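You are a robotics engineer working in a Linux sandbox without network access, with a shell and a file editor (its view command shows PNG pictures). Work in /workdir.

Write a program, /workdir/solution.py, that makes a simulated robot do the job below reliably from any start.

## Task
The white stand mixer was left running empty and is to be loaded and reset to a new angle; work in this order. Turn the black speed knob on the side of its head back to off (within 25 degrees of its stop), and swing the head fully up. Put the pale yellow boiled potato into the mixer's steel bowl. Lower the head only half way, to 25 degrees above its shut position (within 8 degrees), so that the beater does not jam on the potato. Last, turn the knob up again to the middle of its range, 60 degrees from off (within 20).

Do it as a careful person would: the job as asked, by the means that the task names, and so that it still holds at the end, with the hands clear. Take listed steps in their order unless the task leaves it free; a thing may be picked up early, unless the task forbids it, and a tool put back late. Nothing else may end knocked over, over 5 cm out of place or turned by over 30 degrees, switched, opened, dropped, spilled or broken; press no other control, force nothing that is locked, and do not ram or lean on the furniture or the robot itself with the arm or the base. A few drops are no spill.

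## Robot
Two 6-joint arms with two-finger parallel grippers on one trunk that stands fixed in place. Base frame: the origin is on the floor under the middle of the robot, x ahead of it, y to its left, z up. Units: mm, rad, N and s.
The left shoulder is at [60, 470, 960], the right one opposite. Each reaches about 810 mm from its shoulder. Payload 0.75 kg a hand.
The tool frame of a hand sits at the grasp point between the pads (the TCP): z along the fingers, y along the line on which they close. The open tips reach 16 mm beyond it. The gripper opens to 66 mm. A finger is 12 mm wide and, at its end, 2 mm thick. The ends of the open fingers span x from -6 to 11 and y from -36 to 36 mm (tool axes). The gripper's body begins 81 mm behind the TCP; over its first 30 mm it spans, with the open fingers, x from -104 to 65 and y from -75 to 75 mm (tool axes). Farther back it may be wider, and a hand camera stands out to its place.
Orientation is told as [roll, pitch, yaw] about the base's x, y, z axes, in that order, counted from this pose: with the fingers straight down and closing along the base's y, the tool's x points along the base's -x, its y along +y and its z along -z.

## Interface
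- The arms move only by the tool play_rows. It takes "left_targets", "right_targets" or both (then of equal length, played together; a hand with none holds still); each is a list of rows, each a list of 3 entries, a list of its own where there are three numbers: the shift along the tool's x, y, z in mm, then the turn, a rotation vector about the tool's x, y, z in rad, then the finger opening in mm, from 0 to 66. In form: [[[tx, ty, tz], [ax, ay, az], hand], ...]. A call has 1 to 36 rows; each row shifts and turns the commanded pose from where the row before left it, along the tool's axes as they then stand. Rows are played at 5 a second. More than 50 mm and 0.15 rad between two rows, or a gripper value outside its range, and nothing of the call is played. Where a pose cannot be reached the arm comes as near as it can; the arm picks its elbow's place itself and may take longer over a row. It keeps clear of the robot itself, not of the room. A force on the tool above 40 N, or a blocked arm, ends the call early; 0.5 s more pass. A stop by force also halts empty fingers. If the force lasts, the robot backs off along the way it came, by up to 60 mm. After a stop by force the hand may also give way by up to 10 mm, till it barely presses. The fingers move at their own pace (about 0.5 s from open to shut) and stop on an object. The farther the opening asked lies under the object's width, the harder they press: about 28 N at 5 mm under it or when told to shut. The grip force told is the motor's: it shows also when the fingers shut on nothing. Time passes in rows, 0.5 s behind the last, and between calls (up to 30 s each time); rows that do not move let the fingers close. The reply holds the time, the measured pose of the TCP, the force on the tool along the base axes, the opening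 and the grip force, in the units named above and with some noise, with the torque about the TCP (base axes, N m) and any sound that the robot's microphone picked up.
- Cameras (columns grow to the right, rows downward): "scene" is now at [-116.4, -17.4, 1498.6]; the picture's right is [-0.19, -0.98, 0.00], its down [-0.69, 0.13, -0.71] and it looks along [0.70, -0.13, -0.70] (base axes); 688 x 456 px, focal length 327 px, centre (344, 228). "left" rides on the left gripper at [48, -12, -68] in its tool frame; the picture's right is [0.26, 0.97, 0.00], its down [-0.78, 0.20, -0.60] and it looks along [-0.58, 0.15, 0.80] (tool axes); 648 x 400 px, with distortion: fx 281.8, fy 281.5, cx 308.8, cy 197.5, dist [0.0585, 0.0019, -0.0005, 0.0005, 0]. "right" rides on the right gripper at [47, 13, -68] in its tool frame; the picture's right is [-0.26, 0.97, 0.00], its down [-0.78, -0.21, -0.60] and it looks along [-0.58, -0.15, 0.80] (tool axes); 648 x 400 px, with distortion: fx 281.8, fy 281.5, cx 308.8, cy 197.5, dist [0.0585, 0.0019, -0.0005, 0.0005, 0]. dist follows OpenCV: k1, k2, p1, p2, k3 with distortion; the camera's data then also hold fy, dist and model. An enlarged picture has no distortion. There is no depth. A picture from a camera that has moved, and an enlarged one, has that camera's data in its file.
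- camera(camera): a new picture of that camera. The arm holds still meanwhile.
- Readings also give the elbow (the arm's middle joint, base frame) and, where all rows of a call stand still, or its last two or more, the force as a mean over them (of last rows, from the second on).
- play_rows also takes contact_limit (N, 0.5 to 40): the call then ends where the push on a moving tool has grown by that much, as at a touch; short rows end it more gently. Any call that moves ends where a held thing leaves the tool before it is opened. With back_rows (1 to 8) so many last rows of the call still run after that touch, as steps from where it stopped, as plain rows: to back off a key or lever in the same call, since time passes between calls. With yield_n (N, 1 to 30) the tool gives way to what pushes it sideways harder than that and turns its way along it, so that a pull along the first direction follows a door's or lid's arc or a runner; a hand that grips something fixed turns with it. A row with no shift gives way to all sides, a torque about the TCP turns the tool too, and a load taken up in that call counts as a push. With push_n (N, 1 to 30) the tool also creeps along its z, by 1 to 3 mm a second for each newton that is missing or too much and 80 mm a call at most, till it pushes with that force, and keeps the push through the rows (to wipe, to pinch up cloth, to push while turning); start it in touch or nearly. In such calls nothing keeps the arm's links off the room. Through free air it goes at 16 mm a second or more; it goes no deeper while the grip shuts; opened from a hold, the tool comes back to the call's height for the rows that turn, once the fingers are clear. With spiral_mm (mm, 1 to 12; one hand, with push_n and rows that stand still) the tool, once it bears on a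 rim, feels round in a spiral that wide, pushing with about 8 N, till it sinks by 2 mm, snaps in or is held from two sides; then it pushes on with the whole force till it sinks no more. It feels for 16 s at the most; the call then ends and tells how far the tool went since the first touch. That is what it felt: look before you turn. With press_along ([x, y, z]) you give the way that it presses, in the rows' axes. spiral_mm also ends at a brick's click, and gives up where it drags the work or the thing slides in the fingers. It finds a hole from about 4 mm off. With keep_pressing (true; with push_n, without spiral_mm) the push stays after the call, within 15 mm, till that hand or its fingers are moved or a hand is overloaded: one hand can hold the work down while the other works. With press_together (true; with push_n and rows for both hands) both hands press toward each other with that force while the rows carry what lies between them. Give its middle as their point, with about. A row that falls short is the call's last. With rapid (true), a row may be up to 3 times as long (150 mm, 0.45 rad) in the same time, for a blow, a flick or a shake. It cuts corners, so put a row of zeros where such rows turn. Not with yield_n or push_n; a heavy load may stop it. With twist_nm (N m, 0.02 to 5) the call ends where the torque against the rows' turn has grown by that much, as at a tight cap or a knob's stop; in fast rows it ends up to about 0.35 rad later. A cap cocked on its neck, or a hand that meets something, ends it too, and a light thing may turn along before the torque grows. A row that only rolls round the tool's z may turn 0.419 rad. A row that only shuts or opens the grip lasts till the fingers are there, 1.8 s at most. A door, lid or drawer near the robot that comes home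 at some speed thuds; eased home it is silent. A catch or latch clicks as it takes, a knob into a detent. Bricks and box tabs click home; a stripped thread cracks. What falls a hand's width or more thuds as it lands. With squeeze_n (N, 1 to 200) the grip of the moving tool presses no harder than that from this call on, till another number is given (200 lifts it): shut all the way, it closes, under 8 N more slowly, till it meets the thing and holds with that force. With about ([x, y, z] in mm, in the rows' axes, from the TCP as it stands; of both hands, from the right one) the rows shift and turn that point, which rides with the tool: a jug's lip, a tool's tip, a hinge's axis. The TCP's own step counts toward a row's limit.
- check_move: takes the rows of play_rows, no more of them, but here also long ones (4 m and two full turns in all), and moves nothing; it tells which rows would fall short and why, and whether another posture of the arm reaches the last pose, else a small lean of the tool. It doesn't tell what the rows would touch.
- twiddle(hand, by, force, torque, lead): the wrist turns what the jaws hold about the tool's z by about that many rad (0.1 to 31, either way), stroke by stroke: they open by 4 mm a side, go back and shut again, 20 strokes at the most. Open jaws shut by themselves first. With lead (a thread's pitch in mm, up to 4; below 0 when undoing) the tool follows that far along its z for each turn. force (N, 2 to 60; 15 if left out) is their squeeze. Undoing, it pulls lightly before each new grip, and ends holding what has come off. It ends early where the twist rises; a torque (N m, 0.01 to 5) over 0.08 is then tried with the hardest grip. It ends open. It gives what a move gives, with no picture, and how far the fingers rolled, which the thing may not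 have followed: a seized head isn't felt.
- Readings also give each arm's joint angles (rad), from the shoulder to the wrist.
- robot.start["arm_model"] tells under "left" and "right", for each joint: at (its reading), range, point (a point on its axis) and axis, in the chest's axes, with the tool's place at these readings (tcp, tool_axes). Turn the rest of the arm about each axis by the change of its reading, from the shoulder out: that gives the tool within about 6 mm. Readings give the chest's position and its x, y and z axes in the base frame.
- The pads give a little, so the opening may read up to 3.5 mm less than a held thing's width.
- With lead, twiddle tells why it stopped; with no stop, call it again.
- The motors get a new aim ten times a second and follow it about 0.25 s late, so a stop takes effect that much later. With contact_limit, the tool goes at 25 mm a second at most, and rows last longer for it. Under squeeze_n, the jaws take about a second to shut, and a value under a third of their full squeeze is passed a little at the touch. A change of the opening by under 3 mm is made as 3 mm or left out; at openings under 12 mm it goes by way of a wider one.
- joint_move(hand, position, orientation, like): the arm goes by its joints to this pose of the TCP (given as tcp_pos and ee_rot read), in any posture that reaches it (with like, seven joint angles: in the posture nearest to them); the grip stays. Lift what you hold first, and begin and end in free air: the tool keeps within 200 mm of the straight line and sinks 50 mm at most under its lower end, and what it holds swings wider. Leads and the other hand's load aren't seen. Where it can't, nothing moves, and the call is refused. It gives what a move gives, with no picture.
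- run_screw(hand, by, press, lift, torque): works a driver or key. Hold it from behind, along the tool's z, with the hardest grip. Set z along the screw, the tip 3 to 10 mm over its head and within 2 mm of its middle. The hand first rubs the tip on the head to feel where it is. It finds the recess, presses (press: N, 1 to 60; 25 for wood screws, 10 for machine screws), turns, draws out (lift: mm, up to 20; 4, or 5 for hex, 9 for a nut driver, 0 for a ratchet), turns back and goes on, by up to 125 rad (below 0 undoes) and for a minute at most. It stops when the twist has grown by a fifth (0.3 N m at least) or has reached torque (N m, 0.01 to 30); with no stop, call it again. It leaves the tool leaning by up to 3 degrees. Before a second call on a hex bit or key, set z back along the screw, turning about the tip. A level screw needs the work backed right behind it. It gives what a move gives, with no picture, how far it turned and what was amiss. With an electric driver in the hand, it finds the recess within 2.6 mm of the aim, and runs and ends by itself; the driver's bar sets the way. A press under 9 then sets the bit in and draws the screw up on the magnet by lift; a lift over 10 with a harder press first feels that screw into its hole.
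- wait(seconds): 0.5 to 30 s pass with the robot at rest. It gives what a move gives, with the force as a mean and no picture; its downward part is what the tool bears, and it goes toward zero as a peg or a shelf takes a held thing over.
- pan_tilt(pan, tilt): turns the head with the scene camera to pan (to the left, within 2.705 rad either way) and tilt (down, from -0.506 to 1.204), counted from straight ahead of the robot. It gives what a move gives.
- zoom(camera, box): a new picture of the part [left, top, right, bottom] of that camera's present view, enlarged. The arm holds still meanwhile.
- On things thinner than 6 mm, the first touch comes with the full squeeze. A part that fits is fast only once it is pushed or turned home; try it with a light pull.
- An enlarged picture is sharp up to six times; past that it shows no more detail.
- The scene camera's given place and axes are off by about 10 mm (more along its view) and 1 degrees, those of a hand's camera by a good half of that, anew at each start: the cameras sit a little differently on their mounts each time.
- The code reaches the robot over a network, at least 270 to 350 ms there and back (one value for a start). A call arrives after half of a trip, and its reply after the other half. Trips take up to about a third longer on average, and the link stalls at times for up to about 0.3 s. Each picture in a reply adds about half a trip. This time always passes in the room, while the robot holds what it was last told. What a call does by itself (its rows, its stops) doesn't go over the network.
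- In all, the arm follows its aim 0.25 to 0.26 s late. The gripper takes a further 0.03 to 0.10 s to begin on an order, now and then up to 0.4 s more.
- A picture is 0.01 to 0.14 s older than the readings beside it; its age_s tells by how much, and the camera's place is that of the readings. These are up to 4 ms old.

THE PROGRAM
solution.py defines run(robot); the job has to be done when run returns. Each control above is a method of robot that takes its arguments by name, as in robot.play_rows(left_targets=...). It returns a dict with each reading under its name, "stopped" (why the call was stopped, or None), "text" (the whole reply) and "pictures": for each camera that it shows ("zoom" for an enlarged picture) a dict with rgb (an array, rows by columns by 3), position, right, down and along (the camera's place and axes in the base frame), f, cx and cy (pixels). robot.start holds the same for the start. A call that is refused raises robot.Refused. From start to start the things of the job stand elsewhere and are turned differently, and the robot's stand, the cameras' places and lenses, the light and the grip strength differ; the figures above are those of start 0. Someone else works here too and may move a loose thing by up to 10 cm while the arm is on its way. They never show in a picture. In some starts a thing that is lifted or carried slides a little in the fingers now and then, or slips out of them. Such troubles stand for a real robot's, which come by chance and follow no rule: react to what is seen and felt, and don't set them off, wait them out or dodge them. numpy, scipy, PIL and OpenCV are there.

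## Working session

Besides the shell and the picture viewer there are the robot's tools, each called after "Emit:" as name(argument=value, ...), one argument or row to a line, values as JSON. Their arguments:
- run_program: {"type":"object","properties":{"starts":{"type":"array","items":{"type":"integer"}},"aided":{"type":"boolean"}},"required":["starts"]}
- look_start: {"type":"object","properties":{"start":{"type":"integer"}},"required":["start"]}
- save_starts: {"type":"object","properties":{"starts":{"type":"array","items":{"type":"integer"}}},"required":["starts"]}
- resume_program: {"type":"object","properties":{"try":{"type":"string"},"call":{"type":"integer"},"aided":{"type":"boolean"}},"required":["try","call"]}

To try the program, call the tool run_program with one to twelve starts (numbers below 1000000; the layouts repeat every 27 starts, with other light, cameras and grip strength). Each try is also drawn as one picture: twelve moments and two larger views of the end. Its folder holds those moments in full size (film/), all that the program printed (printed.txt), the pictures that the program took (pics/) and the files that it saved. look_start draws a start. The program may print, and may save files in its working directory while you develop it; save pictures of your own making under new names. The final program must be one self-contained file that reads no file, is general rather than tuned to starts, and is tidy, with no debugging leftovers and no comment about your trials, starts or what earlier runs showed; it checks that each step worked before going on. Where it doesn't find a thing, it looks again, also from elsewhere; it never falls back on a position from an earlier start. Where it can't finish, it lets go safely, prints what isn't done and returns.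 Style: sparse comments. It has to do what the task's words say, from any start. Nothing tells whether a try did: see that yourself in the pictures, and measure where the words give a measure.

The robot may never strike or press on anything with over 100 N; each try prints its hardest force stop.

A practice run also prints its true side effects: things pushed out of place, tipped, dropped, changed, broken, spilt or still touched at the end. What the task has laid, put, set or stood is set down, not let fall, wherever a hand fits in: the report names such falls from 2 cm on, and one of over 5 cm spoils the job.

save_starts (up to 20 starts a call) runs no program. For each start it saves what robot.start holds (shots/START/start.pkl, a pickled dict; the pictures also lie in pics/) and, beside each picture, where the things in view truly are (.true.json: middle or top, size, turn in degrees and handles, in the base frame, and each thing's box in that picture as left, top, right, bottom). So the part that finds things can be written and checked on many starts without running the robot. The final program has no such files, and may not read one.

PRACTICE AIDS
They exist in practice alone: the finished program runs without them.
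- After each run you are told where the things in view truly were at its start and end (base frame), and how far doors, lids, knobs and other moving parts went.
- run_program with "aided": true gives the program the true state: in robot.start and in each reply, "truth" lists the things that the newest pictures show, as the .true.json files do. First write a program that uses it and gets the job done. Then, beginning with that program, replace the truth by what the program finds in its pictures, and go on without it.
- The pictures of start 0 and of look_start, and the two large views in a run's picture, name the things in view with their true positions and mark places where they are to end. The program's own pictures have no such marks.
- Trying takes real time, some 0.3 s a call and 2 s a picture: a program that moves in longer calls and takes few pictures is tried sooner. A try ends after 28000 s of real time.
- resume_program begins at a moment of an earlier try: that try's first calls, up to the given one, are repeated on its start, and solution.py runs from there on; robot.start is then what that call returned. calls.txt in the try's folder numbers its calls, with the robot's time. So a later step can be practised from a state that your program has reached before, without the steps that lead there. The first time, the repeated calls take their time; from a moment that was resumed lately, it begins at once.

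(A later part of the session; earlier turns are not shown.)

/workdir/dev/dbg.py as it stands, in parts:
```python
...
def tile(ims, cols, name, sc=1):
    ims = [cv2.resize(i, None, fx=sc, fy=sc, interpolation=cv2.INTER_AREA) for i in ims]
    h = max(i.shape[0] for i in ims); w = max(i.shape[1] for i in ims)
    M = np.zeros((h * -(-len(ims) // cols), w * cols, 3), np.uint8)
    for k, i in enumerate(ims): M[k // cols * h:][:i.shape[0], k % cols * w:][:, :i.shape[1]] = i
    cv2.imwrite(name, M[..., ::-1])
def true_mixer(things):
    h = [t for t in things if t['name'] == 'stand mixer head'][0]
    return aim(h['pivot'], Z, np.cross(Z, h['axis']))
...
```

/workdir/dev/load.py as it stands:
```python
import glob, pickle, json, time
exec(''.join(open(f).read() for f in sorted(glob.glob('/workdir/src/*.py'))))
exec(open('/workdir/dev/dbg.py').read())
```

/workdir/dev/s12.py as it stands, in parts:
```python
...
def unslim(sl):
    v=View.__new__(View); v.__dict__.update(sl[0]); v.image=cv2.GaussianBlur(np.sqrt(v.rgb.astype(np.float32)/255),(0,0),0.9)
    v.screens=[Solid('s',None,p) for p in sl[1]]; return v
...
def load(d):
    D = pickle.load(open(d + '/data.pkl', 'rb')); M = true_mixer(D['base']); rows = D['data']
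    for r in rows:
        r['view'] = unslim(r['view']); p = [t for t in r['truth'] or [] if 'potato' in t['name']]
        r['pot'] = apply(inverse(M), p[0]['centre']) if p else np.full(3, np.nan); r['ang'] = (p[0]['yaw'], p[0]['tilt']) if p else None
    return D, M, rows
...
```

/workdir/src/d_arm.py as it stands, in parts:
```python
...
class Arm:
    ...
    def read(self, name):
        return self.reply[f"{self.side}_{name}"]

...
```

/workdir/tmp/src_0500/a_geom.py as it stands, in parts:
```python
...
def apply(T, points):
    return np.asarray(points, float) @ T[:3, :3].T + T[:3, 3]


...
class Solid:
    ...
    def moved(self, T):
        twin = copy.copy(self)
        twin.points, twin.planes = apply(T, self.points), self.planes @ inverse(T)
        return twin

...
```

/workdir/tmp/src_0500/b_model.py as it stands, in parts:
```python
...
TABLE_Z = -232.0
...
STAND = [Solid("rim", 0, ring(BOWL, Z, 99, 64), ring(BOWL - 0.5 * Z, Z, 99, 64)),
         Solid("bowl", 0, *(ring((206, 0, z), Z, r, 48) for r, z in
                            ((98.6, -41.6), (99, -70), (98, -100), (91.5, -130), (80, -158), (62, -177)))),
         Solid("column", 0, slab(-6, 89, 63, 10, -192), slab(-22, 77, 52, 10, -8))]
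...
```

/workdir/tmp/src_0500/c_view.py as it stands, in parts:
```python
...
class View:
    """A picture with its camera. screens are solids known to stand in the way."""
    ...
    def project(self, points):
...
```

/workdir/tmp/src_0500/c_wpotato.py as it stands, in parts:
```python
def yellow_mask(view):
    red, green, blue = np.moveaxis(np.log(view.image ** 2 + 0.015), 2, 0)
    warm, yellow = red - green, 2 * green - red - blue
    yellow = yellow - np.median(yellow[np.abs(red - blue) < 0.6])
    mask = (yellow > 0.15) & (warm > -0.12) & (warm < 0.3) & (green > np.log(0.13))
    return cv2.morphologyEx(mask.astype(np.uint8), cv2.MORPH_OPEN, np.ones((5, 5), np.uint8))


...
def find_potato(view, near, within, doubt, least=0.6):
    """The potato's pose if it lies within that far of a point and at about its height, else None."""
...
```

Emit:
run_program(
  starts=[166,167,168,169,170,171,172,173,174,175,176,177],
)

```text
start 166: the program ran to its end; ended at 345 s after 167 calls; force stops 1, the hardest at 40 N; side effects: none; picture: runs/032_start166/film.png
truly, at the start (base frame, mm): stand mixer speed dial middle [539.0, -161.0, 1048.0], turned to 60.0 degrees (shut 0.0, open 120.0); stand mixer head middle [538.0, -57.0, 1046.0], turned to -0.0 degrees (shut 0.0, open 50.0); boiled potato middle [690.0, 253.0, 781.0], turned -28.0 degrees; mixer bowl middle [468.0, -13.0, 876.0], turned -135.0 degrees
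truly, at the end (base frame, mm): stand mixer speed dial middle [556.0, -178.0, 1063.0], turned to 59.9 degrees (shut 0.0, open 120.0); stand mixer head middle [559.0, -77.0, 1088.0], turned to 21.9 degrees (shut 0.0, open 50.0); boiled potato middle [502.0, 18.0, 830.0], turned -82.0 degrees; mixer bowl middle [468.0, -13.0, 876.0], turned -135.0 degrees; stand mixer beater middle [465.0, 16.0, 975.0], turned to 16144.1 degrees (shut 0.0, open 180.0); stand mixer middle [530.0, -50.0, 872.0], turned -135.0 degrees
truly, parts that move: stand mixer speed dial turns from 0 (shut) to 120 (open) degrees: 60 at the start, 0 to 62 on the way, 59.9 at the end; stand mixer head turns from 0 (shut) to 50 (open) degrees: -0 at the start, -0 to 50 on the way, 21.9 at the end; stand mixer beater turns from 0 (shut) to 180 (open) degrees: 6567 at the start, 6567 to 16144.1 on the way, 16144.1 at the end
  !! right t 108.2 stopped in row 4 (right hand): the force on the tool passed its limit at 40 N (the readings
Trying to put the potato into the bowl: the potato is not where it was
Done.

start 167: the program ran to its end; ended at 331 s after 161 calls; force stops 0; side effects: none; picture: runs/032_start167/film.png
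truly, at the start (base frame, mm): stand mixer speed dial middle [539.0, -232.0, 1048.0], turned to 60.0 degrees (shut 0.0, open 120.0); stand mixer head middle [538.0, -128.0, 1046.0], turned to -0.0 degrees (shut 0.0, open 50.0); boiled potato middle [713.0, 185.0, 781.0], turned -102.0 degrees; mixer bowl middle [468.0, -84.0, 876.0], turned -135.0 degrees
truly, at the end (base frame, mm): stand mixer speed dial middle [557.0, -250.0, 1063.0], turned to 59.8 degrees (shut 0.0, open 120.0); stand mixer head middle [559.0, -149.0, 1089.0], turned to 22.5 degrees (shut 0.0, open 50.0); boiled potato middle [504.0, -83.0, 828.0], turned -55.0 degrees; mixer bowl middle [468.0, -84.0, 876.0], turned -135.0 degrees; stand mixer beater middle [465.0, -55.0, 977.0], turned to 16169.3 degrees (shut 0.0, open 180.0); stand mixer middle [530.0, -120.0, 872.0], turned -135.0 degrees
truly, parts that move: stand mixer speed dial turns from 0 (shut) to 120 (open) degrees: 60 at the start, -0 to 63 on the way, 59.8 at the end; stand mixer head turns from 0 (shut) to 50 (open) degrees: -0 at the start, -0 to 50 on the way, 22.5 at the end; stand mixer beater turns from 0 (shut) to 180 (open) degrees: 6624.6 at the start, 6624.6 to 16169.3 on the way, 16169.3 at the end
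Done.

start 168: the program ran to its end; ended at 325 s after 164 calls; force stops 1, the hardest at 40 N; side effects: none; picture: runs/032_start168/film.png
truly, at the start (base frame, mm): stand mixer speed dial middle [539.0, -232.0, 1048.0], turned to 60.0 degrees (shut 0.0, open 120.0); stand mixer head middle [538.0, -128.0, 1046.0], turned to -0.0 degrees (shut 0.0, open 50.0); boiled potato middle [682.0, 145.0, 781.0], turned 128.0 degrees; mixer bowl middle [468.0, -84.0, 876.0], turned -135.0 degrees
truly, at the end (base frame, mm): stand mixer speed dial middle [556.0, -249.0, 1063.0], turned to 60.3 degrees (shut 0.0, open 120.0); stand mixer head middle [559.0, -148.0, 1088.0], turned to 21.9 degrees (shut 0.0, open 50.0); boiled potato middle [497.0, -88.0, 828.0], turned 61.0 degrees; mixer bowl middle [468.0, -84.0, 876.0], turned -135.0 degrees; stand mixer beater middle [465.0, -55.0, 975.0], turned to 15802.1 degrees (shut 0.0, open 180.0); stand mixer middle [530.0, -120.0, 872.0], turned -135.0 degrees
truly, parts that move: stand mixer speed dial turns from 0 (shut) to 120 (open) degrees: 60 at the start, 0 to 60.7 on the way, 60.3 at the end; stand mixer head turns from 0 (shut) to 50 (open) degrees: -0 at the start, -0 to 50 on the way, 21.9 at the end; stand mixer beater turns from 0 (shut) to 180 (open) degrees: 6765 at the start, 6765 to 15802.1 on the way, 15802.1 at the end
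  !! right t 108.9 stopped in row 5 (right hand): the force on the tool passed its limit at 40 N (the readings
Done.

start 169: the program ran to its end; ended at 346 s after 172 calls; force stops 0; side effects: none; picture: runs/032_start169/film.png
truly, at the start (base frame, mm): stand mixer speed dial middle [539.0, -232.0, 1048.0], turned to 60.0 degrees (shut 0.0, open 120.0); stand mixer head middle [538.0, -128.0, 1046.0], turned to -0.0 degrees (shut 0.0, open 50.0); boiled potato middle [686.0, 219.0, 781.0], turned -106.0 degrees; mixer bowl middle [468.0, -84.0, 876.0], turned -135.0 degrees
truly, at the end (base frame, mm): stand mixer speed dial middle [558.0, -251.0, 1063.0], turned to 59.7 degrees (shut 0.0, open 120.0); stand mixer head middle [561.0, -150.0, 1091.0], turned to 23.7 degrees (shut 0.0, open 50.0); boiled potato middle [499.0, -63.0, 828.0], turned -55.0 degrees; mixer bowl middle [468.0, -83.0, 876.0], turned -135.0 degrees; stand mixer beater middle [464.0, -54.0, 982.0], turned to 16183.7 degrees (shut 0.0, open 180.0); stand mixer middle [530.0, -120.0, 872.0], turned -135.0 degrees
truly, parts that move: stand mixer speed dial turns from 0 (shut) to 120 (open) degrees: 60 at the start, -0 to 64.3 on the way, 59.7 at the end; stand mixer head turns from 0 (shut) to 50 (open) degrees: -0 at the start, -0 to 50 on the way, 23.7 at the end; stand mixer beater turns from 0 (shut) to 180 (open) degrees: 6761.4 at the start, 6761.4 to 16183.7 on the way, 16183.7 at the end
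Trying to put the potato into the bowl: the potato is not where it was
  !! left t 133.3 stopped in row 8 (left hand): the held thing left the tool; the commanded pose is now the me
Trying to put the potato into the bowl: the potato slipped out
Done.

start 170: the program ran to its end; ended at 295 s after 146 calls; force stops 0; side effects: none; picture: runs/032_start170/film.png
truly, at the start (base frame, mm): stand mixer speed dial middle [539.0, -232.0, 1048.0], turned to 60.0 degrees (shut 0.0, open 120.0); stand mixer head middle [538.0, -128.0, 1046.0], turned to -0.0 degrees (shut 0.0, open 50.0); boiled potato middle [654.0, 217.0, 781.0], turned -76.0 degrees; mixer bowl middle [468.0, -84.0, 876.0], turned -135.0 degrees
truly, at the end (base frame, mm): stand mixer speed dial middle [558.0, -250.0, 1063.0], turned to 60.1 degrees (shut 0.0, open 120.0); stand mixer head middle [560.0, -150.0, 1090.0], turned to 23.3 degrees (shut 0.0, open 50.0); boiled potato middle [507.0, -62.0, 829.0], turned -88.0 degrees; mixer bowl middle [468.0, -84.0, 876.0], turned -135.0 degrees; stand mixer beater middle [465.0, -54.0, 981.0], turned to 16007.2 degrees (shut 0.0, open 180.0); stand mixer middle [530.0, -120.0, 872.0], turned -135.0 degrees
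truly, parts that move: stand mixer speed dial turns from 0 (shut) to 120 (open) degrees: 60 at the start, 0 to 61.4 on the way, 60.1 at the end; stand mixer head turns from 0 (shut) to 50 (open) degrees: -0 at the start, -0 to 50 on the way, 23.3 at the end; stand mixer beater turns from 0 (shut) to 180 (open) degrees: 6631.8 at the start, 6631.8 to 16007.2 on the way, 16007.2 at the end
Done.

start 171: the program ran to its end; ended at 348 s after 169 calls; force stops 1, the hardest at 40 N; side effects: none; picture: runs/032_start171/film.png
truly, at the start (base frame, mm): stand mixer speed dial middle [539.0, -232.0, 1048.0], turned to 60.0 degrees (shut 0.0, open 120.0); stand mixer head middle [538.0, -128.0, 1046.0], turned to -0.0 degrees (shut 0.0, open 50.0); boiled potato middle [684.0, 209.0, 781.0], turned 170.0 degrees; mixer bowl middle [468.0, -84.0, 876.0], turned -135.0 degrees
truly, at the end (base frame, mm): stand mixer speed dial middle [558.0, -251.0, 1063.0], turned to 59.9 degrees (shut 0.0, open 120.0); stand mixer head middle [561.0, -150.0, 1091.0], turned to 23.6 degrees (shut 0.0, open 50.0); boiled potato middle [507.0, -57.0, 830.0], turned 111.0 degrees; mixer bowl middle [468.0, -84.0, 876.0], turned -135.0 degrees; stand mixer beater middle [464.0, -54.0, 982.0], turned to 15848.9 degrees (shut 0.0, open 180.0); stand mixer middle [530.0, -120.0, 872.0], turned -135.0 degrees
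truly, parts that move: stand mixer speed dial turns from 0 (shut) to 120 (open) degrees: 60 at the start, -0 to 62.1 on the way, 59.9 at the end; stand mixer head turns from 0 (shut) to 50 (open) degrees: -0 at the start, -0 to 50 on the way, 23.6 at the end; stand mixer beater turns from 0 (shut) to 180 (open) degrees: 6516.6 at the start, 6516.6 to 15848.9 on the way, 15848.9 at the end
  !! right t 70.4 stopped in row 3 (right hand): the force on the tool passed its limit at 40 N (the readings 
Trying to put the potato into the bowl: the potato is not where it was
  !! left t 130.7 stopped in row 8 (left hand): the held thing left the tool; the commanded pose is now the me
Trying to put the potato into the bowl: the potato slipped out
Done.

start 172: the program ran to its end; ended at 288 s after 140 calls; force stops 0; side effects: none; picture: runs/032_start172/film.png
truly, at the start (base frame, mm): stand mixer speed dial middle [504.0, -196.0, 1048.0], turned to 60.0 degrees (shut 0.0, open 120.0); stand mixer head middle [503.0, -92.0, 1046.0], turned to -0.0 degrees (shut 0.0, open 50.0); boiled potato middle [564.0, 197.0, 781.0], turned 46.0 degrees; mixer bowl middle [433.0, -48.0, 876.0], turned -135.0 degrees
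truly, at the end (base frame, mm): stand mixer speed dial middle [522.0, -215.0, 1063.0], turned to 60.0 degrees (shut 0.0, open 120.0); stand mixer head middle [525.0, -114.0, 1090.0], turned to 23.2 degrees (shut 0.0, open 50.0); boiled potato middle [461.0, -30.0, 829.0], turned -80.0 degrees; mixer bowl middle [433.0, -48.0, 876.0], turned -135.0 degrees; stand mixer beater middle [429.0, -19.0, 980.0], turned to 16460.9 degrees (shut 0.0, open 180.0); stand mixer middle [495.0, -85.0, 872.0], turned -135.0 degrees
truly, parts that move: stand mixer speed dial turns from 0 (shut) to 120 (open) degrees: 60 at the start, -0 to 61.8 on the way, 60 at the end; stand mixer head turns from 0 (shut) to 50 (open) degrees: -0 at the start, -0 to 50 on the way, 23.2 at the end; stand mixer beater turns from 0 (shut) to 180 (open) degrees: 6919.8 at the start, 6919.8 to 16460.9 on the way, 16460.9 at the end
Done.

start 173: the program ran to its end; ended at 306 s after 156 calls; force stops 1, the hardest at 40 N; side effects: none; picture: runs/032_start173/film.png
truly, at the start (base frame, mm): stand mixer speed dial middle [539.0, -232.0, 1048.0], turned to 60.0 degrees (shut 0.0, open 120.0); stand mixer head middle [538.0, -128.0, 1046.0], turned to -0.0 degrees (shut 0.0, open 50.0); boiled potato middle [626.0, 182.0, 781.0], turned -24.0 degrees; mixer bowl middle [468.0, -84.0, 876.0], turned -135.0 degrees
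truly, at the end (base frame, mm): stand mixer speed dial middle [558.0, -251.0, 1063.0], turned to 60.0 degrees (shut 0.0, open 120.0); stand mixer head middle [561.0, -150.0, 1091.0], turned to 23.7 degrees (shut 0.0, open 50.0); boiled potato middle [500.0, -58.0, 831.0], turned -151.0 degrees; mixer bowl middle [468.0, -83.0, 876.0], turned -135.0 degrees; stand mixer beater middle [464.0, -54.0, 982.0], turned to 15532.1 degrees (shut 0.0, open 180.0); stand mixer middle [530.0, -120.0, 872.0], turned -135.0 degrees
truly, parts that move: stand mixer speed dial turns from 0 (shut) to 120 (open) degrees: 60 at the start, 0 to 61.6 on the way, 60 at the end; stand mixer head turns from 0 (shut) to 50 (open) degrees: -0 at the start, -0 to 50 on the way, 23.7 at the end; stand mixer beater turns from 0 (shut) to 180 (open) degrees: 6491.4 at the start, 6491.4 to 15532.1 on the way, 15532.1 at the end
  !! right t 73.5 stopped in row 3 (right hand): the force on the tool passed its limit at 40 N (the readings 
Trying to put the potato into the bowl: the potato is not where it was
Done.

start 174: the program ran to its end; ended at 284 s after 144 calls; force stops 1, the hardest at 40 N; side effects: none; picture: runs/032_start174/film.png
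truly, at the start (base frame, mm): stand mixer speed dial middle [539.0, -232.0, 1048.0], turned to 60.0 degrees (shut 0.0, open 120.0); stand mixer head middle [538.0, -128.0, 1046.0], turned to -0.0 degrees (shut 0.0, open 50.0); boiled potato middle [657.0, 183.0, 781.0], turned -155.0 degrees; mixer bowl middle [468.0, -84.0, 876.0], turned -135.0 degrees
truly, at the end (base frame, mm): stand mixer speed dial middle [558.0, -250.0, 1063.0], turned to 60.0 degrees (shut 0.0, open 120.0); stand mixer head middle [560.0, -150.0, 1091.0], turned to 23.4 degrees (shut 0.0, open 50.0); boiled potato middle [490.0, -94.0, 829.0], turned -46.0 degrees; mixer bowl middle [468.0, -84.0, 876.0], turned -135.0 degrees; stand mixer beater middle [464.0, -54.0, 981.0], turned to 15413.3 degrees (shut 0.0, open 180.0); stand mixer middle [530.0, -120.0, 872.0], turned -135.0 degrees
truly, parts that move: stand mixer speed dial turns from 0 (shut) to 120 (open) degrees: 60 at the start, 0 to 61.9 on the way, 60 at the end; stand mixer head turns from 0 (shut) to 50 (open) degrees: -0 at the start, -0 to 50 on the way, 23.4 at the end; stand mixer beater turns from 0 (shut) to 180 (open) degrees: 6509.4 at the start, 6509.4 to 15413.3 on the way, 15413.3 at the end
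  !! right t 70.7 stopped in row 3 (right hand): the force on the tool passed its limit at 40 N (the readings 
Done.

start 175: the program ran to its end; ended at 294 s after 146 calls; force stops 0; side effects: none; picture: runs/032_start175/film.png
truly, at the start (base frame, mm): stand mixer speed dial middle [539.0, -232.0, 1048.0], turned to 60.0 degrees (shut 0.0, open 120.0); stand mixer head middle [538.0, -128.0, 1046.0], turned to -0.0 degrees (shut 0.0, open 50.0); boiled potato middle [646.0, 221.0, 781.0], turned 53.0 degrees; mixer bowl middle [468.0, -84.0, 876.0], turned -135.0 degrees
truly, at the end (base frame, mm): stand mixer speed dial middle [557.0, -249.0, 1063.0], turned to 59.8 degrees (shut 0.0, open 120.0); stand mixer head middle [559.0, -149.0, 1089.0], turned to 22.3 degrees (shut 0.0, open 50.0); boiled potato middle [503.0, -61.0, 829.0], turned -79.0 degrees; mixer bowl middle [468.0, -84.0, 876.0], turned -135.0 degrees; stand mixer beater middle [465.0, -55.0, 977.0], turned to 16856.9 degrees (shut 0.0, open 180.0); stand mixer middle [530.0, -120.0, 872.0], turned -135.0 degrees
truly, parts that move: stand mixer speed dial turns from 0 (shut) to 120 (open) degrees: 60 at the start, 0 to 62.9 on the way, 59.8 at the end; stand mixer head turns from 0 (shut) to 50 (open) degrees: -0 at the start, -0 to 50 on the way, 22.3 at the end; stand mixer beater turns from 0 (shut) to 180 (open) degrees: 6671.4 at the start, 6671.4 to 16856.9 on the way, 16856.9 at the end
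  !! right t 187.9 stopped in row 3 (right hand): the held thing left the tool; the commanded pose is now the 
Done.

start 176: the program ran to its end; ended at 186 s after 93 calls; force stops 1, the hardest at 40 N; side effects: none; picture: runs/032_start176/film.png
truly, at the start (base frame, mm): stand mixer speed dial middle [539.0, -161.0, 1048.0], turned to 60.0 degrees (shut 0.0, open 120.0); stand mixer head middle [538.0, -57.0, 1046.0], turned to -0.0 degrees (shut 0.0, open 50.0); boiled potato middle [689.0, 279.0, 781.0], turned -46.0 degrees; mixer bowl middle [468.0, -13.0, 876.0], turned -135.0 degrees
truly, at the end (base frame, mm): stand mixer speed dial middle [582.0, -204.0, 1066.0], turned to 0.0 degrees (shut 0.0, open 120.0); stand mixer head middle [599.0, -117.0, 1122.0], turned to 50.0 degrees (shut 0.0, open 50.0); boiled potato middle [689.0, 279.0, 781.0], turned -46.0 degrees; mixer bowl middle [468.0, -13.0, 876.0], turned -135.0 degrees; stand mixer beater middle [478.0, 3.0, 1084.0], turned to 11009.9 degrees (shut 0.0, open 180.0); stand mixer middle [530.0, -50.0, 872.0], turned -135.0 degrees
truly, parts that move: stand mixer speed dial turns from 0 (shut) to 120 (open) degrees: 60 at the start, -0 to 60 on the way, 0 at the end; stand mixer head turns from 0 (shut) to 50 (open) degrees: -0 at the start, -0 to 50 on the way, 50 at the end; stand mixer beater turns from 0 (shut) to 180 (open) degrees: 6469.8 at the start, 6469.8 to 11009.9 on the way, 11009.9 at the end
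  !! right t 107.6 stopped in row 4 (right hand): the force on the tool passed its limit at 40 N (the readings
  !! left t 126.0 None [] F [-9.6  5.6 -2.8] q [0.43, 0.87, 0.0, 0.26, 0.0, 1.89, 0.16] time: 126.0|left_tcp_p
  !! left t 129.0 None [] F [ 1.4 -0.5 -6.3] q [0.43, 0.92, 0.0, 0.19, -0.0, 1.92, 0.15] time: 129.0|left_tcp_
Trying to put the potato into the bowl: the left hand stopped 334 mm short
  !! left t 136.7 None [] F [-8.   4.5 -2. ] q [0.44, 0.9, 0.0, 0.24, -0.0, 1.84, 0.15] time: 136.7|left_tcp_p
  !! left t 139.6 None [] F [-2.2  1.4 -3.2] q [0.44, 0.89, 0.0, 0.24, -0.0, 1.85, 0.15] time: 139.6|left_tcp_
Trying to put the potato into the bowl: the left hand stopped 318 mm short
  !! left t 147.2 None [] F [-7.2  4.  -0.5] q [0.44, 0.9, 0.0, 0.23, -0.0, 1.86, 0.15] time: 147.2|left_tcp_p
  !! left t 150.2 None [] F [ 2.5 -1.3 -6.4] q [0.44, 0.93, 0.0, 0.2, -0.0, 1.87, 0.14] time: 150.2|left_tcp_p
Trying to put the potato into the bowl: the left hand stopped 320 mm short
  !! left t 158.2 None [] F [-9.2  3.5 -2.3] q [0.43, 0.86, 0.0, 0.26, -0.0, 1.87, 0.15] time: 158.2|left_tcp_
  !! left t 161.1 None [] F [ 3.6 -0.9 -5.8] q [0.43, 0.9, 0.0, 0.2, -0.01, 1.89, 0.14] time: 161.1|left_tcp_p
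Trying to put the potato into the bowl: the left hand stopped 331 mm short
  !! left t 168.7 None [] F [-15.2   7.3  -5.6] q [0.43, 0.85, 0.0, 0.3, -0.0, 1.82, 0.14] time: 168.7|left_tc
  !! left t 171.6 None [] F [ 3.5 -0.9 -5.5] q [0.43, 0.93, 0.0, 0.2, -0.0, 1.88, 0.14] time: 171.6|left_tcp_p
Trying to put the potato into the bowl: the left hand stopped 326 mm short
  !! left t 179.3 None [] F [-12.6   6.4  -4.8] q [0.44, 0.86, 0.0, 0.29, 0.0, 1.82, 0.15] time: 179.3|left_tc
  !! left t 182.3 None [] F [ 3.3 -1.3 -4.8] q [0.44, 0.92, 0.0, 0.2, 0.0, 1.86, 0.15] time: 182.3|left_tcp_po
Trying to put the potato into the bowl: the left hand stopped 320 mm short
Not done: put the potato into the bowl, lower the head half way, turn the knob to its middle, see that the hea

start 177: the program ran to its end; ended at 327 s after 164 calls; force stops 1, the hardest at 40 N; side effects: none; picture: runs/032_start177/film.png
truly, at the start (base frame, mm): stand mixer speed dial middle [539.0, -161.0, 1048.0], turned to 60.0 degrees (shut 0.0, open 120.0); stand mixer head middle [538.0, -57.0, 1046.0], turned to -0.0 degrees (shut 0.0, open 50.0); boiled potato middle [633.0, 279.0, 781.0], turned 42.0 degrees; mixer bowl middle [468.0, -13.0, 876.0], turned -135.0 degrees
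truly, at the end (base frame, mm): stand mixer speed dial middle [559.0, -181.0, 1064.0], turned to 59.9 degrees (shut 0.0, open 120.0); stand mixer head middle [562.0, -81.0, 1093.0], turned to 24.8 degrees (shut 0.0, open 50.0); boiled potato middle [506.0, 12.0, 832.0], turned -115.0 degrees; mixer bowl middle [468.0, -13.0, 876.0], turned -135.0 degrees; stand mixer beater middle [464.0, 16.0, 986.0], turned to 17285.3 degrees (shut 0.0, open 180.0); stand mixer middle [530.0, -50.0, 872.0], turned -135.0 degrees
truly, parts that move: stand mixer speed dial turns from 0 (shut) to 120 (open) degrees: 60 at the start, -0 to 60 on the way, 59.9 at the end; stand mixer head turns from 0 (shut) to 50 (open) degrees: -0 at the start, -0 to 49.9 on the way, 24.8 at the end; stand mixer beater turns from 0 (shut) to 180 (open) degrees: 6916.2 at the start, 6916.2 to 17285.3 on the way, 17285.3 at the end
  !! right t 112.8 stopped in row 4 (right hand): the force on the tool passed its limit at 40 N (the readings
Done.
```

```bash
cd /workdir && grep -E "potato \(|potato None|head sup" runs/032_start176/full.txt | head -8; echo; for s in 169 171 175; do echo "-- $s"; grep -B5 -A4 "held thing" runs/032_start$s/full.txt | cut -c1-330; done; grep -h "yellow in bowl" runs/032*/full.txt | tr '\n' ' '; grep -h "put_in_bowl" runs/032*/full.txt | cut -c1-42 | tr '\n' ';'
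```

```text
 #0 head sup 0.82 angle -1.8 [-2.9 -0.3 -3.2  0.   0.  -0.6]
 #6 head sup 0.83 angle 23.0 [-0.2  0.6  0.3  0.   0.   0.2]
 #9 head sup 0.82 angle 48.4 [2.9 0.8 1.8 0.  0.  1.1]
 #10 potato (array([937.1, -40.5, 791.7]), array([329.5, -69. ,  -5.7]), 85)
 #11 potato (array([933.1, -41.3, 792.4]), array([325.5, -69.8,  -5. ]), 84)
 #12 potato (array([933.2, -41.1, 792.2]), array([325.6, -69.5,  -5.2]), 87)
 #13 potato (array([933.2, -41.1, 792.2]), array([325.6, -69.5,  -5.2]), 87)
 #14 potato (array([934.8, -40.8, 791.7]), array([327.2, -69.3,  -5.7]), 84)

-- 169
== choose_grasp t 107.9 peak F 17 (np.float64(143.5051469209329), 50, 0) gaps 66.1 65.8
 #12 potato (array([685.3, 184.4, 778. ]), array([  2.9, -40.6,  14.3]), 59)
 #13 potato (array([686.9, 188.4, 777.4]), array([ 1.6,  3.9, -0.6]), 69)
 #14 potato (array([684.4, 195.4, 775.9]), array([-2.5,  7. , -1.5]), 70)
 grip left 46.8 3.0 t 127.0
  !! left t 133.3 stopped in row 8 (left hand): the held thing left the tool; the commanded pose is now the measured one [] F [ 4.1 -1.6  1.9] q [0.39, 0.53, 0.0, 1.5, 0.58, 0.69, -1.08] time: 133.3|left_tcp_pos: [552.6, 190.4, 890.9]|left_ee_rot: [0.039, -0.606, -1.113]|left_ft_force: [4.1, -1.6, 1.9]|left_wrist_torque: [0.06, 
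Trying to put the potato into the bowl: the potato slipped out
 yellow in bowl 0.000
== potato_in_bowl t 141.5 peak F 18 False gaps 65.5 65.8
 #16 potato (array([674.4, 223.4, 757.4]), array([ 73.4, 256.7,  -5.6]), 74)
-- 171
== choose_grasp t 108.0 peak F 19 (np.float64(141.47604373223737), 50, 0) gaps 66.1 65.8
 #12 potato (array([685.6, 228.3, 785.3]), array([ 3.2, 29.3, -7.2]), 10)
 #13 potato (array([687.1, 228.6, 783.2]), array([ 1.5,  0.2, -2.1]), 8)
 #14 potato (array([687.3, 223.8, 784.6]), array([ 0.3, -4.8,  1.4]), 6)
 grip left 51.5 6.2 t 127.8
  !! left t 130.7 stopped in row 8 (left hand): the held thing left the tool; the commanded pose is now the measured one [] F [-1.2  0.1  0.1] q [0.29, 0.83, 0.0, 1.22, 0.87, 0.39, -1.08] time: 130.7|left_tcp_pos: [687.1, 223.7, 855.1]|left_ee_rot: [-0.005, -0.878, -0.667]|left_ft_force: [-1.2, 0.1, 0.1]|left_wrist_torque: [0.11
Trying to put the potato into the bowl: the potato slipped out
 yellow in bowl 0.000
== potato_in_bowl t 147.1 peak F 21 False gaps 65.8 65.8
 #16 potato (array([674.3, 205.1, 801.5]), array([ 85.1, 252. ,  -1. ]), 96)
-- 175
 #14 locate sup 0.77 [ 3.1 -3.2  1.2] [-1.4  0.5  0.9]
 #15 track 0.75 [ 0.9 -1.2  0.4] [-0.  -0.1  0.1]
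 #16 track 0.84 [-0.3 -0.3 -0.2] [-0.   0.1 -0.2]
 #17 track 0.74 [-1.2  1.   0.6] [-0.1 -0.1  0.1]
 #18 track 0.88 [ 0.4  0.2 -0.1] [0.  0.2 0. ]
  !! right t 187.9 stopped in row 3 (right hand): the held thing left the tool; the commanded pose is now the measured one [] F [3.4 2.8 1.2] q [0.67, 0.75, 0.0, 1.27, -2.56, -0.69, 1.5] time: 187.9|left_tcp_pos: [298.9, 470.8, 1163.1]|left_ee_rot: [0.002, 0.003, 0.01]|left_ft_force: [-1.0, -0.7, -2.7]|left_wrist_torque: [-0.04,
== put_in_bowl t 220.9 peak F 23 True gaps 65.9 54.6
 yellow in bowl 0.409
== potato_in_bowl t 223.0 peak F 3 True gaps 65.9 65.9
 #20 locate sup 0.74 [-7.8  1.1 -8.1] [ 1.3  0.  -0.5]
 yellow in bowl 0.405  yellow in bowl 0.542  yellow in bowl 0.327  yellow in bowl 0.000  yellow in bowl 0.413  yellow in bowl 0.524  yellow in bowl 0.000  yellow in bowl 0.475  yellow in bowl 0.403  yellow in bowl 0.369  yellow in bowl 0.232  yellow in bowl 0.409  yellow in bowl 0.552 == put_in_bowl t 271.2 peak F 28 True gaps;== put_in_bowl t 255.2 peak F 21 True gaps;== put_in_bowl t 252.1 peak F 22 True gaps;== put_in_bowl t 273.5 peak F 24 True gaps;== put_in_bowl t 218.3 peak F 21 True gaps;== put_in_bowl t 276.5 peak F 23 True gaps;== put_in_bowl t 214.9 peak F 22 True gaps;== put_in_bowl t 233.0 peak F 25 True gaps;== put_in_bowl t 211.7 peak F 22 True gaps;== put_in_bowl t 220.9 peak F 23 True gaps;== put_in_bowl t 253.3 peak F 33 True gaps;
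```

```bash
cd /workdir && python3 - <<'E'
import cv2,re
t=open('runs/032_start176/full.txt').read()
n=int(re.search(r'#(\d+) potato',t).group(1))
im=cv2.imread(f'runs/032_start176/l{n:02d}.jpg')
cv2.imwrite('tmp/m.png',cv2.resize(im,None,fx=1.8,fy=1.8,interpolation=cv2.INTER_CUBIC))
E
```

```text
(no output)
```

View /workdir/tmp/m.png

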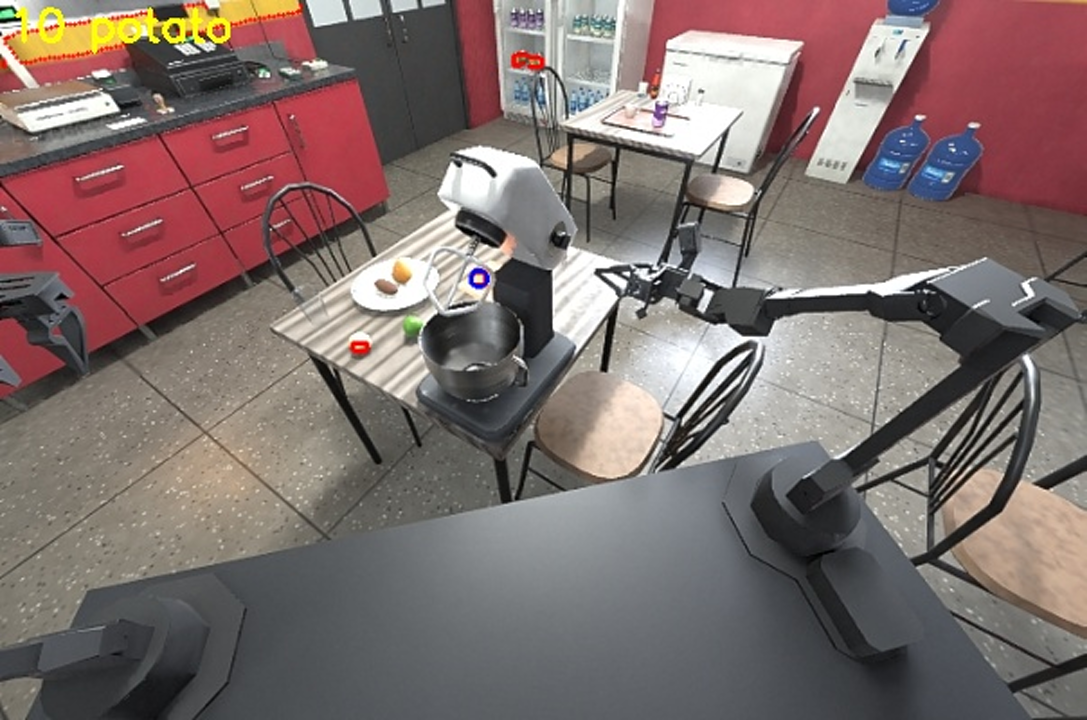

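```bash
cd /workdir && cat > dev/s18.py <<'E'
__name__ = 'x'
exec(open('/workdir/dev/s12.py').read())
R = [r for r in pickle.load(open('runs/032_start176/rec.pkl', 'rb')) if r[0] == 'potato']
v = unslim(R[0][1]); m = yellow_mask(v)
crop = lambda im: cv2.resize(im[150:245, 205:335], None, fx=7, fy=7, interpolation=cv2.INTER_CUBIC)
im2 = v.rgb.copy(); im2[m > 0] = (255, 0, 0)
cv2.imwrite('tmp/m.png', np.hstack([crop(v.rgb), crop(im2)])[..., ::-1])
u = v.project(np.array([689, 279, 781.])); print(u)
print(v.rgb[208:228:2, 228]); print(v.rgb[170:182:3, 303])
E
python3 dev/s18.py | tr '\n' ' '
```

```text
[ 227.9  223.3] [[ 158  147  133]  [ 255  255  244]  [ 255  255  254]  [ 255  255  251]  [ 255  255  221]  [ 252  244  175]  [ 180  170  113]  [ 141  133  101]  [  82   77   68]  [  84   77   69]] [[ 255  255  209]  [ 255  254  198]  [ 255  241  185]  [ 255  241  185]] 
```

View /workdir/tmp/m.png

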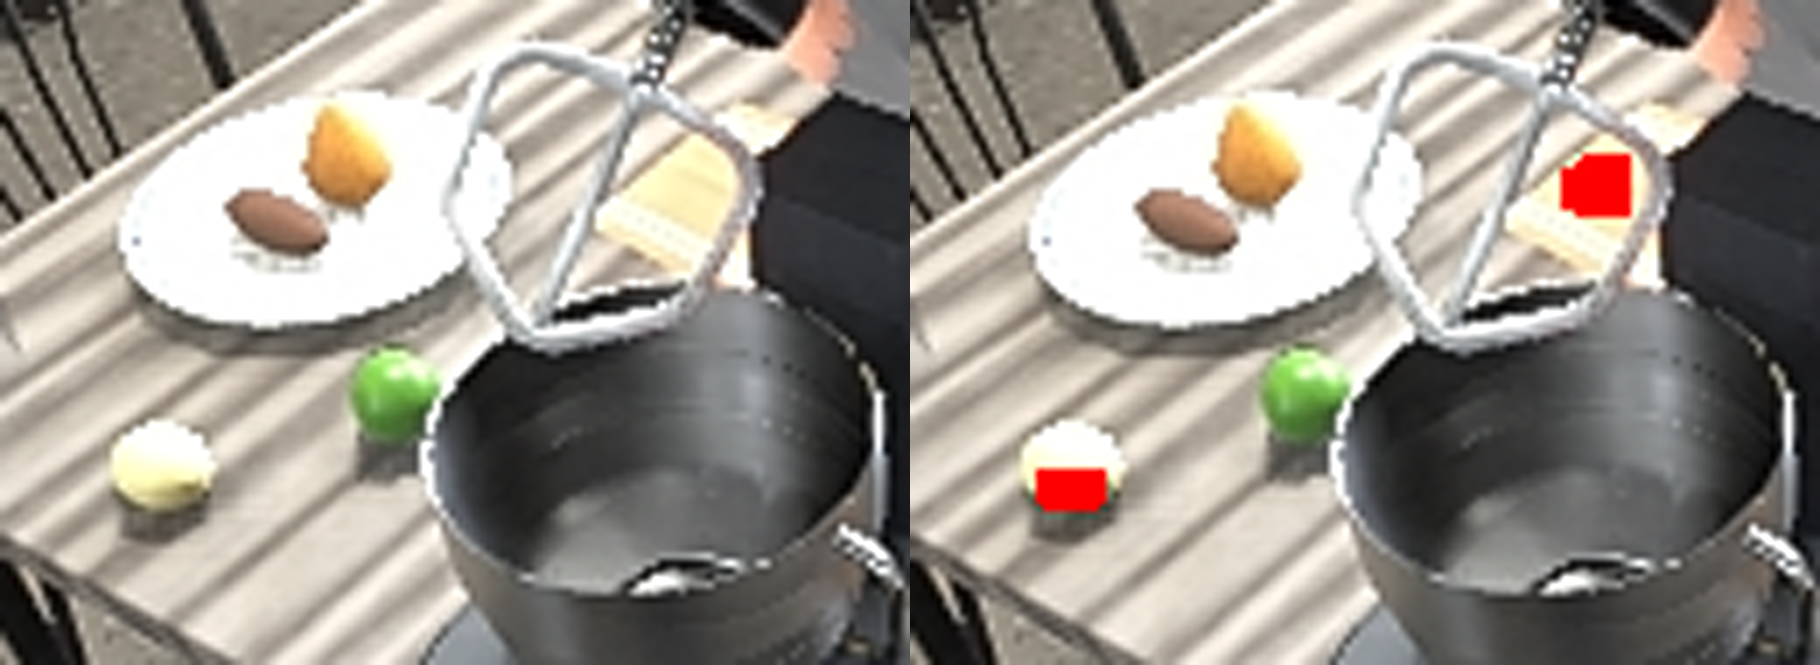

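```bash
cd /workdir && ls shots | sort -n | tr '\n' ' '; ls shots/5 shots/5/pics; cat src/c_wpotato.py | head -5; grep -l find_potato dev/*.py
```

```text
0 1 2 3 4 5 6 7 8 9 10 11 12 13 14 15 16 17 18 19 20 21 22 23 24 25 26 27 28 29 30 31 32 33 34 35 36 37 38 39 shots/5:
pics
start.pkl

shots/5/pics:
000_left.json
000_left.png
000_left.true.json
000_right.json
000_right.png
000_right.true.json
000_scene.json
000_scene.png
000_scene.true.json
def yellow_mask(view):
    red, green, blue = np.moveaxis(np.log(view.image ** 2 + 0.015), 2, 0)
    warm, yellow = red - green, 2 * green - red - blue
    yellow = yellow - np.median(yellow[np.abs(red - blue) < 0.6])
    mask = (yellow > 0.15) & (warm > -0.12) & (warm < 0.3) & (green > np.log(0.13))
dev/e6.py
dev/hooks.py
dev/m2.py
dev/p2.py
dev/t5.py
```

Emit:
save_starts(
  starts=[176,1000,1001,1002,1003,1004,1005,1006,1007,1008,1009,1010,1011,1012,1013,1014,1015,1016,1017,1018],
)

```text
shots/176: start.pkl, pics/000_scene.true.json, pics/000_right.true.json, pics/000_left.true.json
shots/1000: start.pkl, pics/000_scene.true.json, pics/000_right.true.json, pics/000_left.true.json
shots/1001: start.pkl, pics/000_scene.true.json, pics/000_right.true.json, pics/000_left.true.json
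shots/1002: start.pkl, pics/000_scene.true.json, pics/000_right.true.json, pics/000_left.true.json
shots/1003: start.pkl, pics/000_scene.true.json, pics/000_right.true.json, pics/000_left.true.json
shots/1004: start.pkl, pics/000_scene.true.json, pics/000_right.true.json, pics/000_left.true.json
shots/1005: start.pkl, pics/000_scene.true.json, pics/000_right.true.json, pics/000_left.true.json
shots/1006: start.pkl, pics/000_scene.true.json, pics/000_right.true.json, pics/000_left.true.json
shots/1007: start.pkl, pics/000_scene.true.json, pics/000_right.true.json, pics/000_left.true.json
shots/1008: start.pkl, pics/000_scene.true.json, pics/000_right.true.json, pics/000_left.true.json
shots/1009: start.pkl, pics/000_scene.true.json, pics/000_right.true.json, pics/000_left.true.json
shots/1010: start.pkl, pics/000_scene.true.json, pics/000_right.true.json, pics/000_left.true.json
shots/1011: start.pkl, pics/000_scene.true.json, pics/000_right.true.json, pics/000_left.true.json
shots/1012: start.pkl, pics/000_scene.true.json, pics/000_right.true.json, pics/000_left.true.json
shots/1013: start.pkl, pics/000_scene.true.json, pics/000_right.true.json, pics/000_left.true.json
shots/1014: start.pkl, pics/000_scene.true.json, pics/000_right.true.json, pics/000_left.true.json
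shots/1015: start.pkl, pics/000_scene.true.json, pics/000_right.true.json, pics/000_left.true.json
shots/1016: start.pkl, pics/000_scene.true.json, pics/000_right.true.json, pics/000_left.true.json
shots/1017: start.pkl, pics/000_scene.true.json, pics/000_right.true.json, pics/000_left.true.json
shots/1018: start.pkl, pics/000_scene.true.json, pics/000_right.true.json, pics/000_left.true.json
```

Emit:
save_starts(
  starts=[1019,1020,1021,1022,1023,1024,1025,1026,1027,1028,1029,1030,1031,1032,1033,1034,1035,1036,1037,1038],
)

```text
shots/1019: start.pkl, pics/000_scene.true.json, pics/000_right.true.json, pics/000_left.true.json
shots/1020: start.pkl, pics/000_scene.true.json, pics/000_right.true.json, pics/000_left.true.json
shots/1021: start.pkl, pics/000_scene.true.json, pics/000_right.true.json, pics/000_left.true.json
shots/1022: start.pkl, pics/000_scene.true.json, pics/000_right.true.json, pics/000_left.true.json
shots/1023: start.pkl, pics/000_scene.true.json, pics/000_right.true.json, pics/000_left.true.json
shots/1024: start.pkl, pics/000_scene.true.json, pics/000_right.true.json, pics/000_left.true.json
shots/1025: start.pkl, pics/000_scene.true.json, pics/000_right.true.json, pics/000_left.true.json
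shots/1026: start.pkl, pics/000_scene.true.json, pics/000_right.true.json, pics/000_left.true.json
shots/1027: start.pkl, pics/000_scene.true.json, pics/000_right.true.json, pics/000_left.true.json
shots/1028: start.pkl, pics/000_scene.true.json, pics/000_right.true.json, pics/000_left.true.json
shots/1029: start.pkl, pics/000_scene.true.json, pics/000_right.true.json, pics/000_left.true.json
shots/1030: start.pkl, pics/000_scene.true.json, pics/000_right.true.json, pics/000_left.true.json
shots/1031: start.pkl, pics/000_scene.true.json, pics/000_right.true.json, pics/000_left.true.json
shots/1032: start.pkl, pics/000_scene.true.json, pics/000_right.true.json, pics/000_left.true.json
shots/1033: start.pkl, pics/000_scene.true.json, pics/000_right.true.json, pics/000_left.true.json
shots/1034: start.pkl, pics/000_scene.true.json, pics/000_right.true.json, pics/000_left.true.json
shots/1035: start.pkl, pics/000_scene.true.json, pics/000_right.true.json, pics/000_left.true.json
shots/1036: start.pkl, pics/000_scene.true.json, pics/000_right.true.json, pics/000_left.true.json
shots/1037: start.pkl, pics/000_scene.true.json, pics/000_right.true.json, pics/000_left.true.json
shots/1038: start.pkl, pics/000_scene.true.json, pics/000_right.true.json, pics/000_left.true.json
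```

Emit:
save_starts(
  starts=[1039,1040,1041,1042,1043,1044,1045,1046,1047,1048,1049,1050,1051,1052,1053,1054,1055,1056,1057,1058],
)

```text
shots/1039: start.pkl, pics/000_scene.true.json, pics/000_right.true.json, pics/000_left.true.json
shots/1040: start.pkl, pics/000_scene.true.json, pics/000_right.true.json, pics/000_left.true.json
shots/1041: start.pkl, pics/000_scene.true.json, pics/000_right.true.json, pics/000_left.true.json
shots/1042: start.pkl, pics/000_scene.true.json, pics/000_right.true.json, pics/000_left.true.json
shots/1043: start.pkl, pics/000_scene.true.json, pics/000_right.true.json, pics/000_left.true.json
shots/1044: start.pkl, pics/000_scene.true.json, pics/000_right.true.json, pics/000_left.true.json
shots/1045: start.pkl, pics/000_scene.true.json, pics/000_right.true.json, pics/000_left.true.json
shots/1046: start.pkl, pics/000_scene.true.json, pics/000_right.true.json, pics/000_left.true.json
shots/1047: start.pkl, pics/000_scene.true.json, pics/000_right.true.json, pics/000_left.true.json
shots/1048: start.pkl, pics/000_scene.true.json, pics/000_right.true.json, pics/000_left.true.json
shots/1049: start.pkl, pics/000_scene.true.json, pics/000_right.true.json, pics/000_left.true.json
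shots/1050: start.pkl, pics/000_scene.true.json, pics/000_right.true.json, pics/000_left.true.json
shots/1051: start.pkl, pics/000_scene.true.json, pics/000_right.true.json, pics/000_left.true.json
shots/1052: start.pkl, pics/000_scene.true.json, pics/000_right.true.json, pics/000_left.true.json
shots/1053: start.pkl, pics/000_scene.true.json, pics/000_right.true.json, pics/000_left.true.json
shots/1054: start.pkl, pics/000_scene.true.json, pics/000_right.true.json, pics/000_left.true.json
shots/1055: start.pkl, pics/000_scene.true.json, pics/000_right.true.json, pics/000_left.true.json
shots/1056: start.pkl, pics/000_scene.true.json, pics/000_right.true.json, pics/000_left.true.json
shots/1057: start.pkl, pics/000_scene.true.json, pics/000_right.true.json, pics/000_left.true.json
shots/1058: start.pkl, pics/000_scene.true.json, pics/000_right.true.json, pics/000_left.true.json
```

```bash
cd /workdir && cat > dev/s19.py <<'E'
__name__ = 'x'
exec(open('/workdir/dev/s12.py').read())
import os
def shots():
    for n in sorted(int(d) for d in os.listdir('shots')):
        s = pickle.load(open(f'shots/{n}/start.pkl', 'rb')); t = json.load(open(f'shots/{n}/pics/000_scene.true.json'))
        t = t if isinstance(t, list) else t['things']
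        p = [x for x in t if 'potato' in x['name']]
        yield n, s, t, (p[0] if p else None)
if len(sys.argv) > 1:
    ims = []
    for n, s, t, p in shots():
        v = View(s['pictures']['scene']); M = true_mixer(t)
        if p is None: print(n, 'hidden'); continue
        c = np.array(p['centre']); l, tp, r, b = p['box']; u = int((l + r) / 2), int((tp + b) / 2)
        v.screens = [x.moved(M) for x in STAND]
        f = find_potato(v, apply(M, (150, -100, TABLE_Z + 21.5)), 550, 20)
        bad = f is None or np.linalg.norm(v.project(f[:3, 3]) - u) > 5
        if bad: print(n, None if f is None else f[:3, 3] - c)
        im = cv2.resize(v.rgb[u[1] - 14:u[1] + 14, u[0] - 14:u[0] + 14], (112, 112), interpolation=cv2.INTER_CUBIC)
        cv2.putText(im, str(n), (2, 12), 0, 0.45, (255, 0, 0) if bad else (0, 0, 255), 1); ims.append(im)
    tile(ims, 15, 'tmp/m.png')
E
python3 dev/s19.py 1
```

```text
176 None
```

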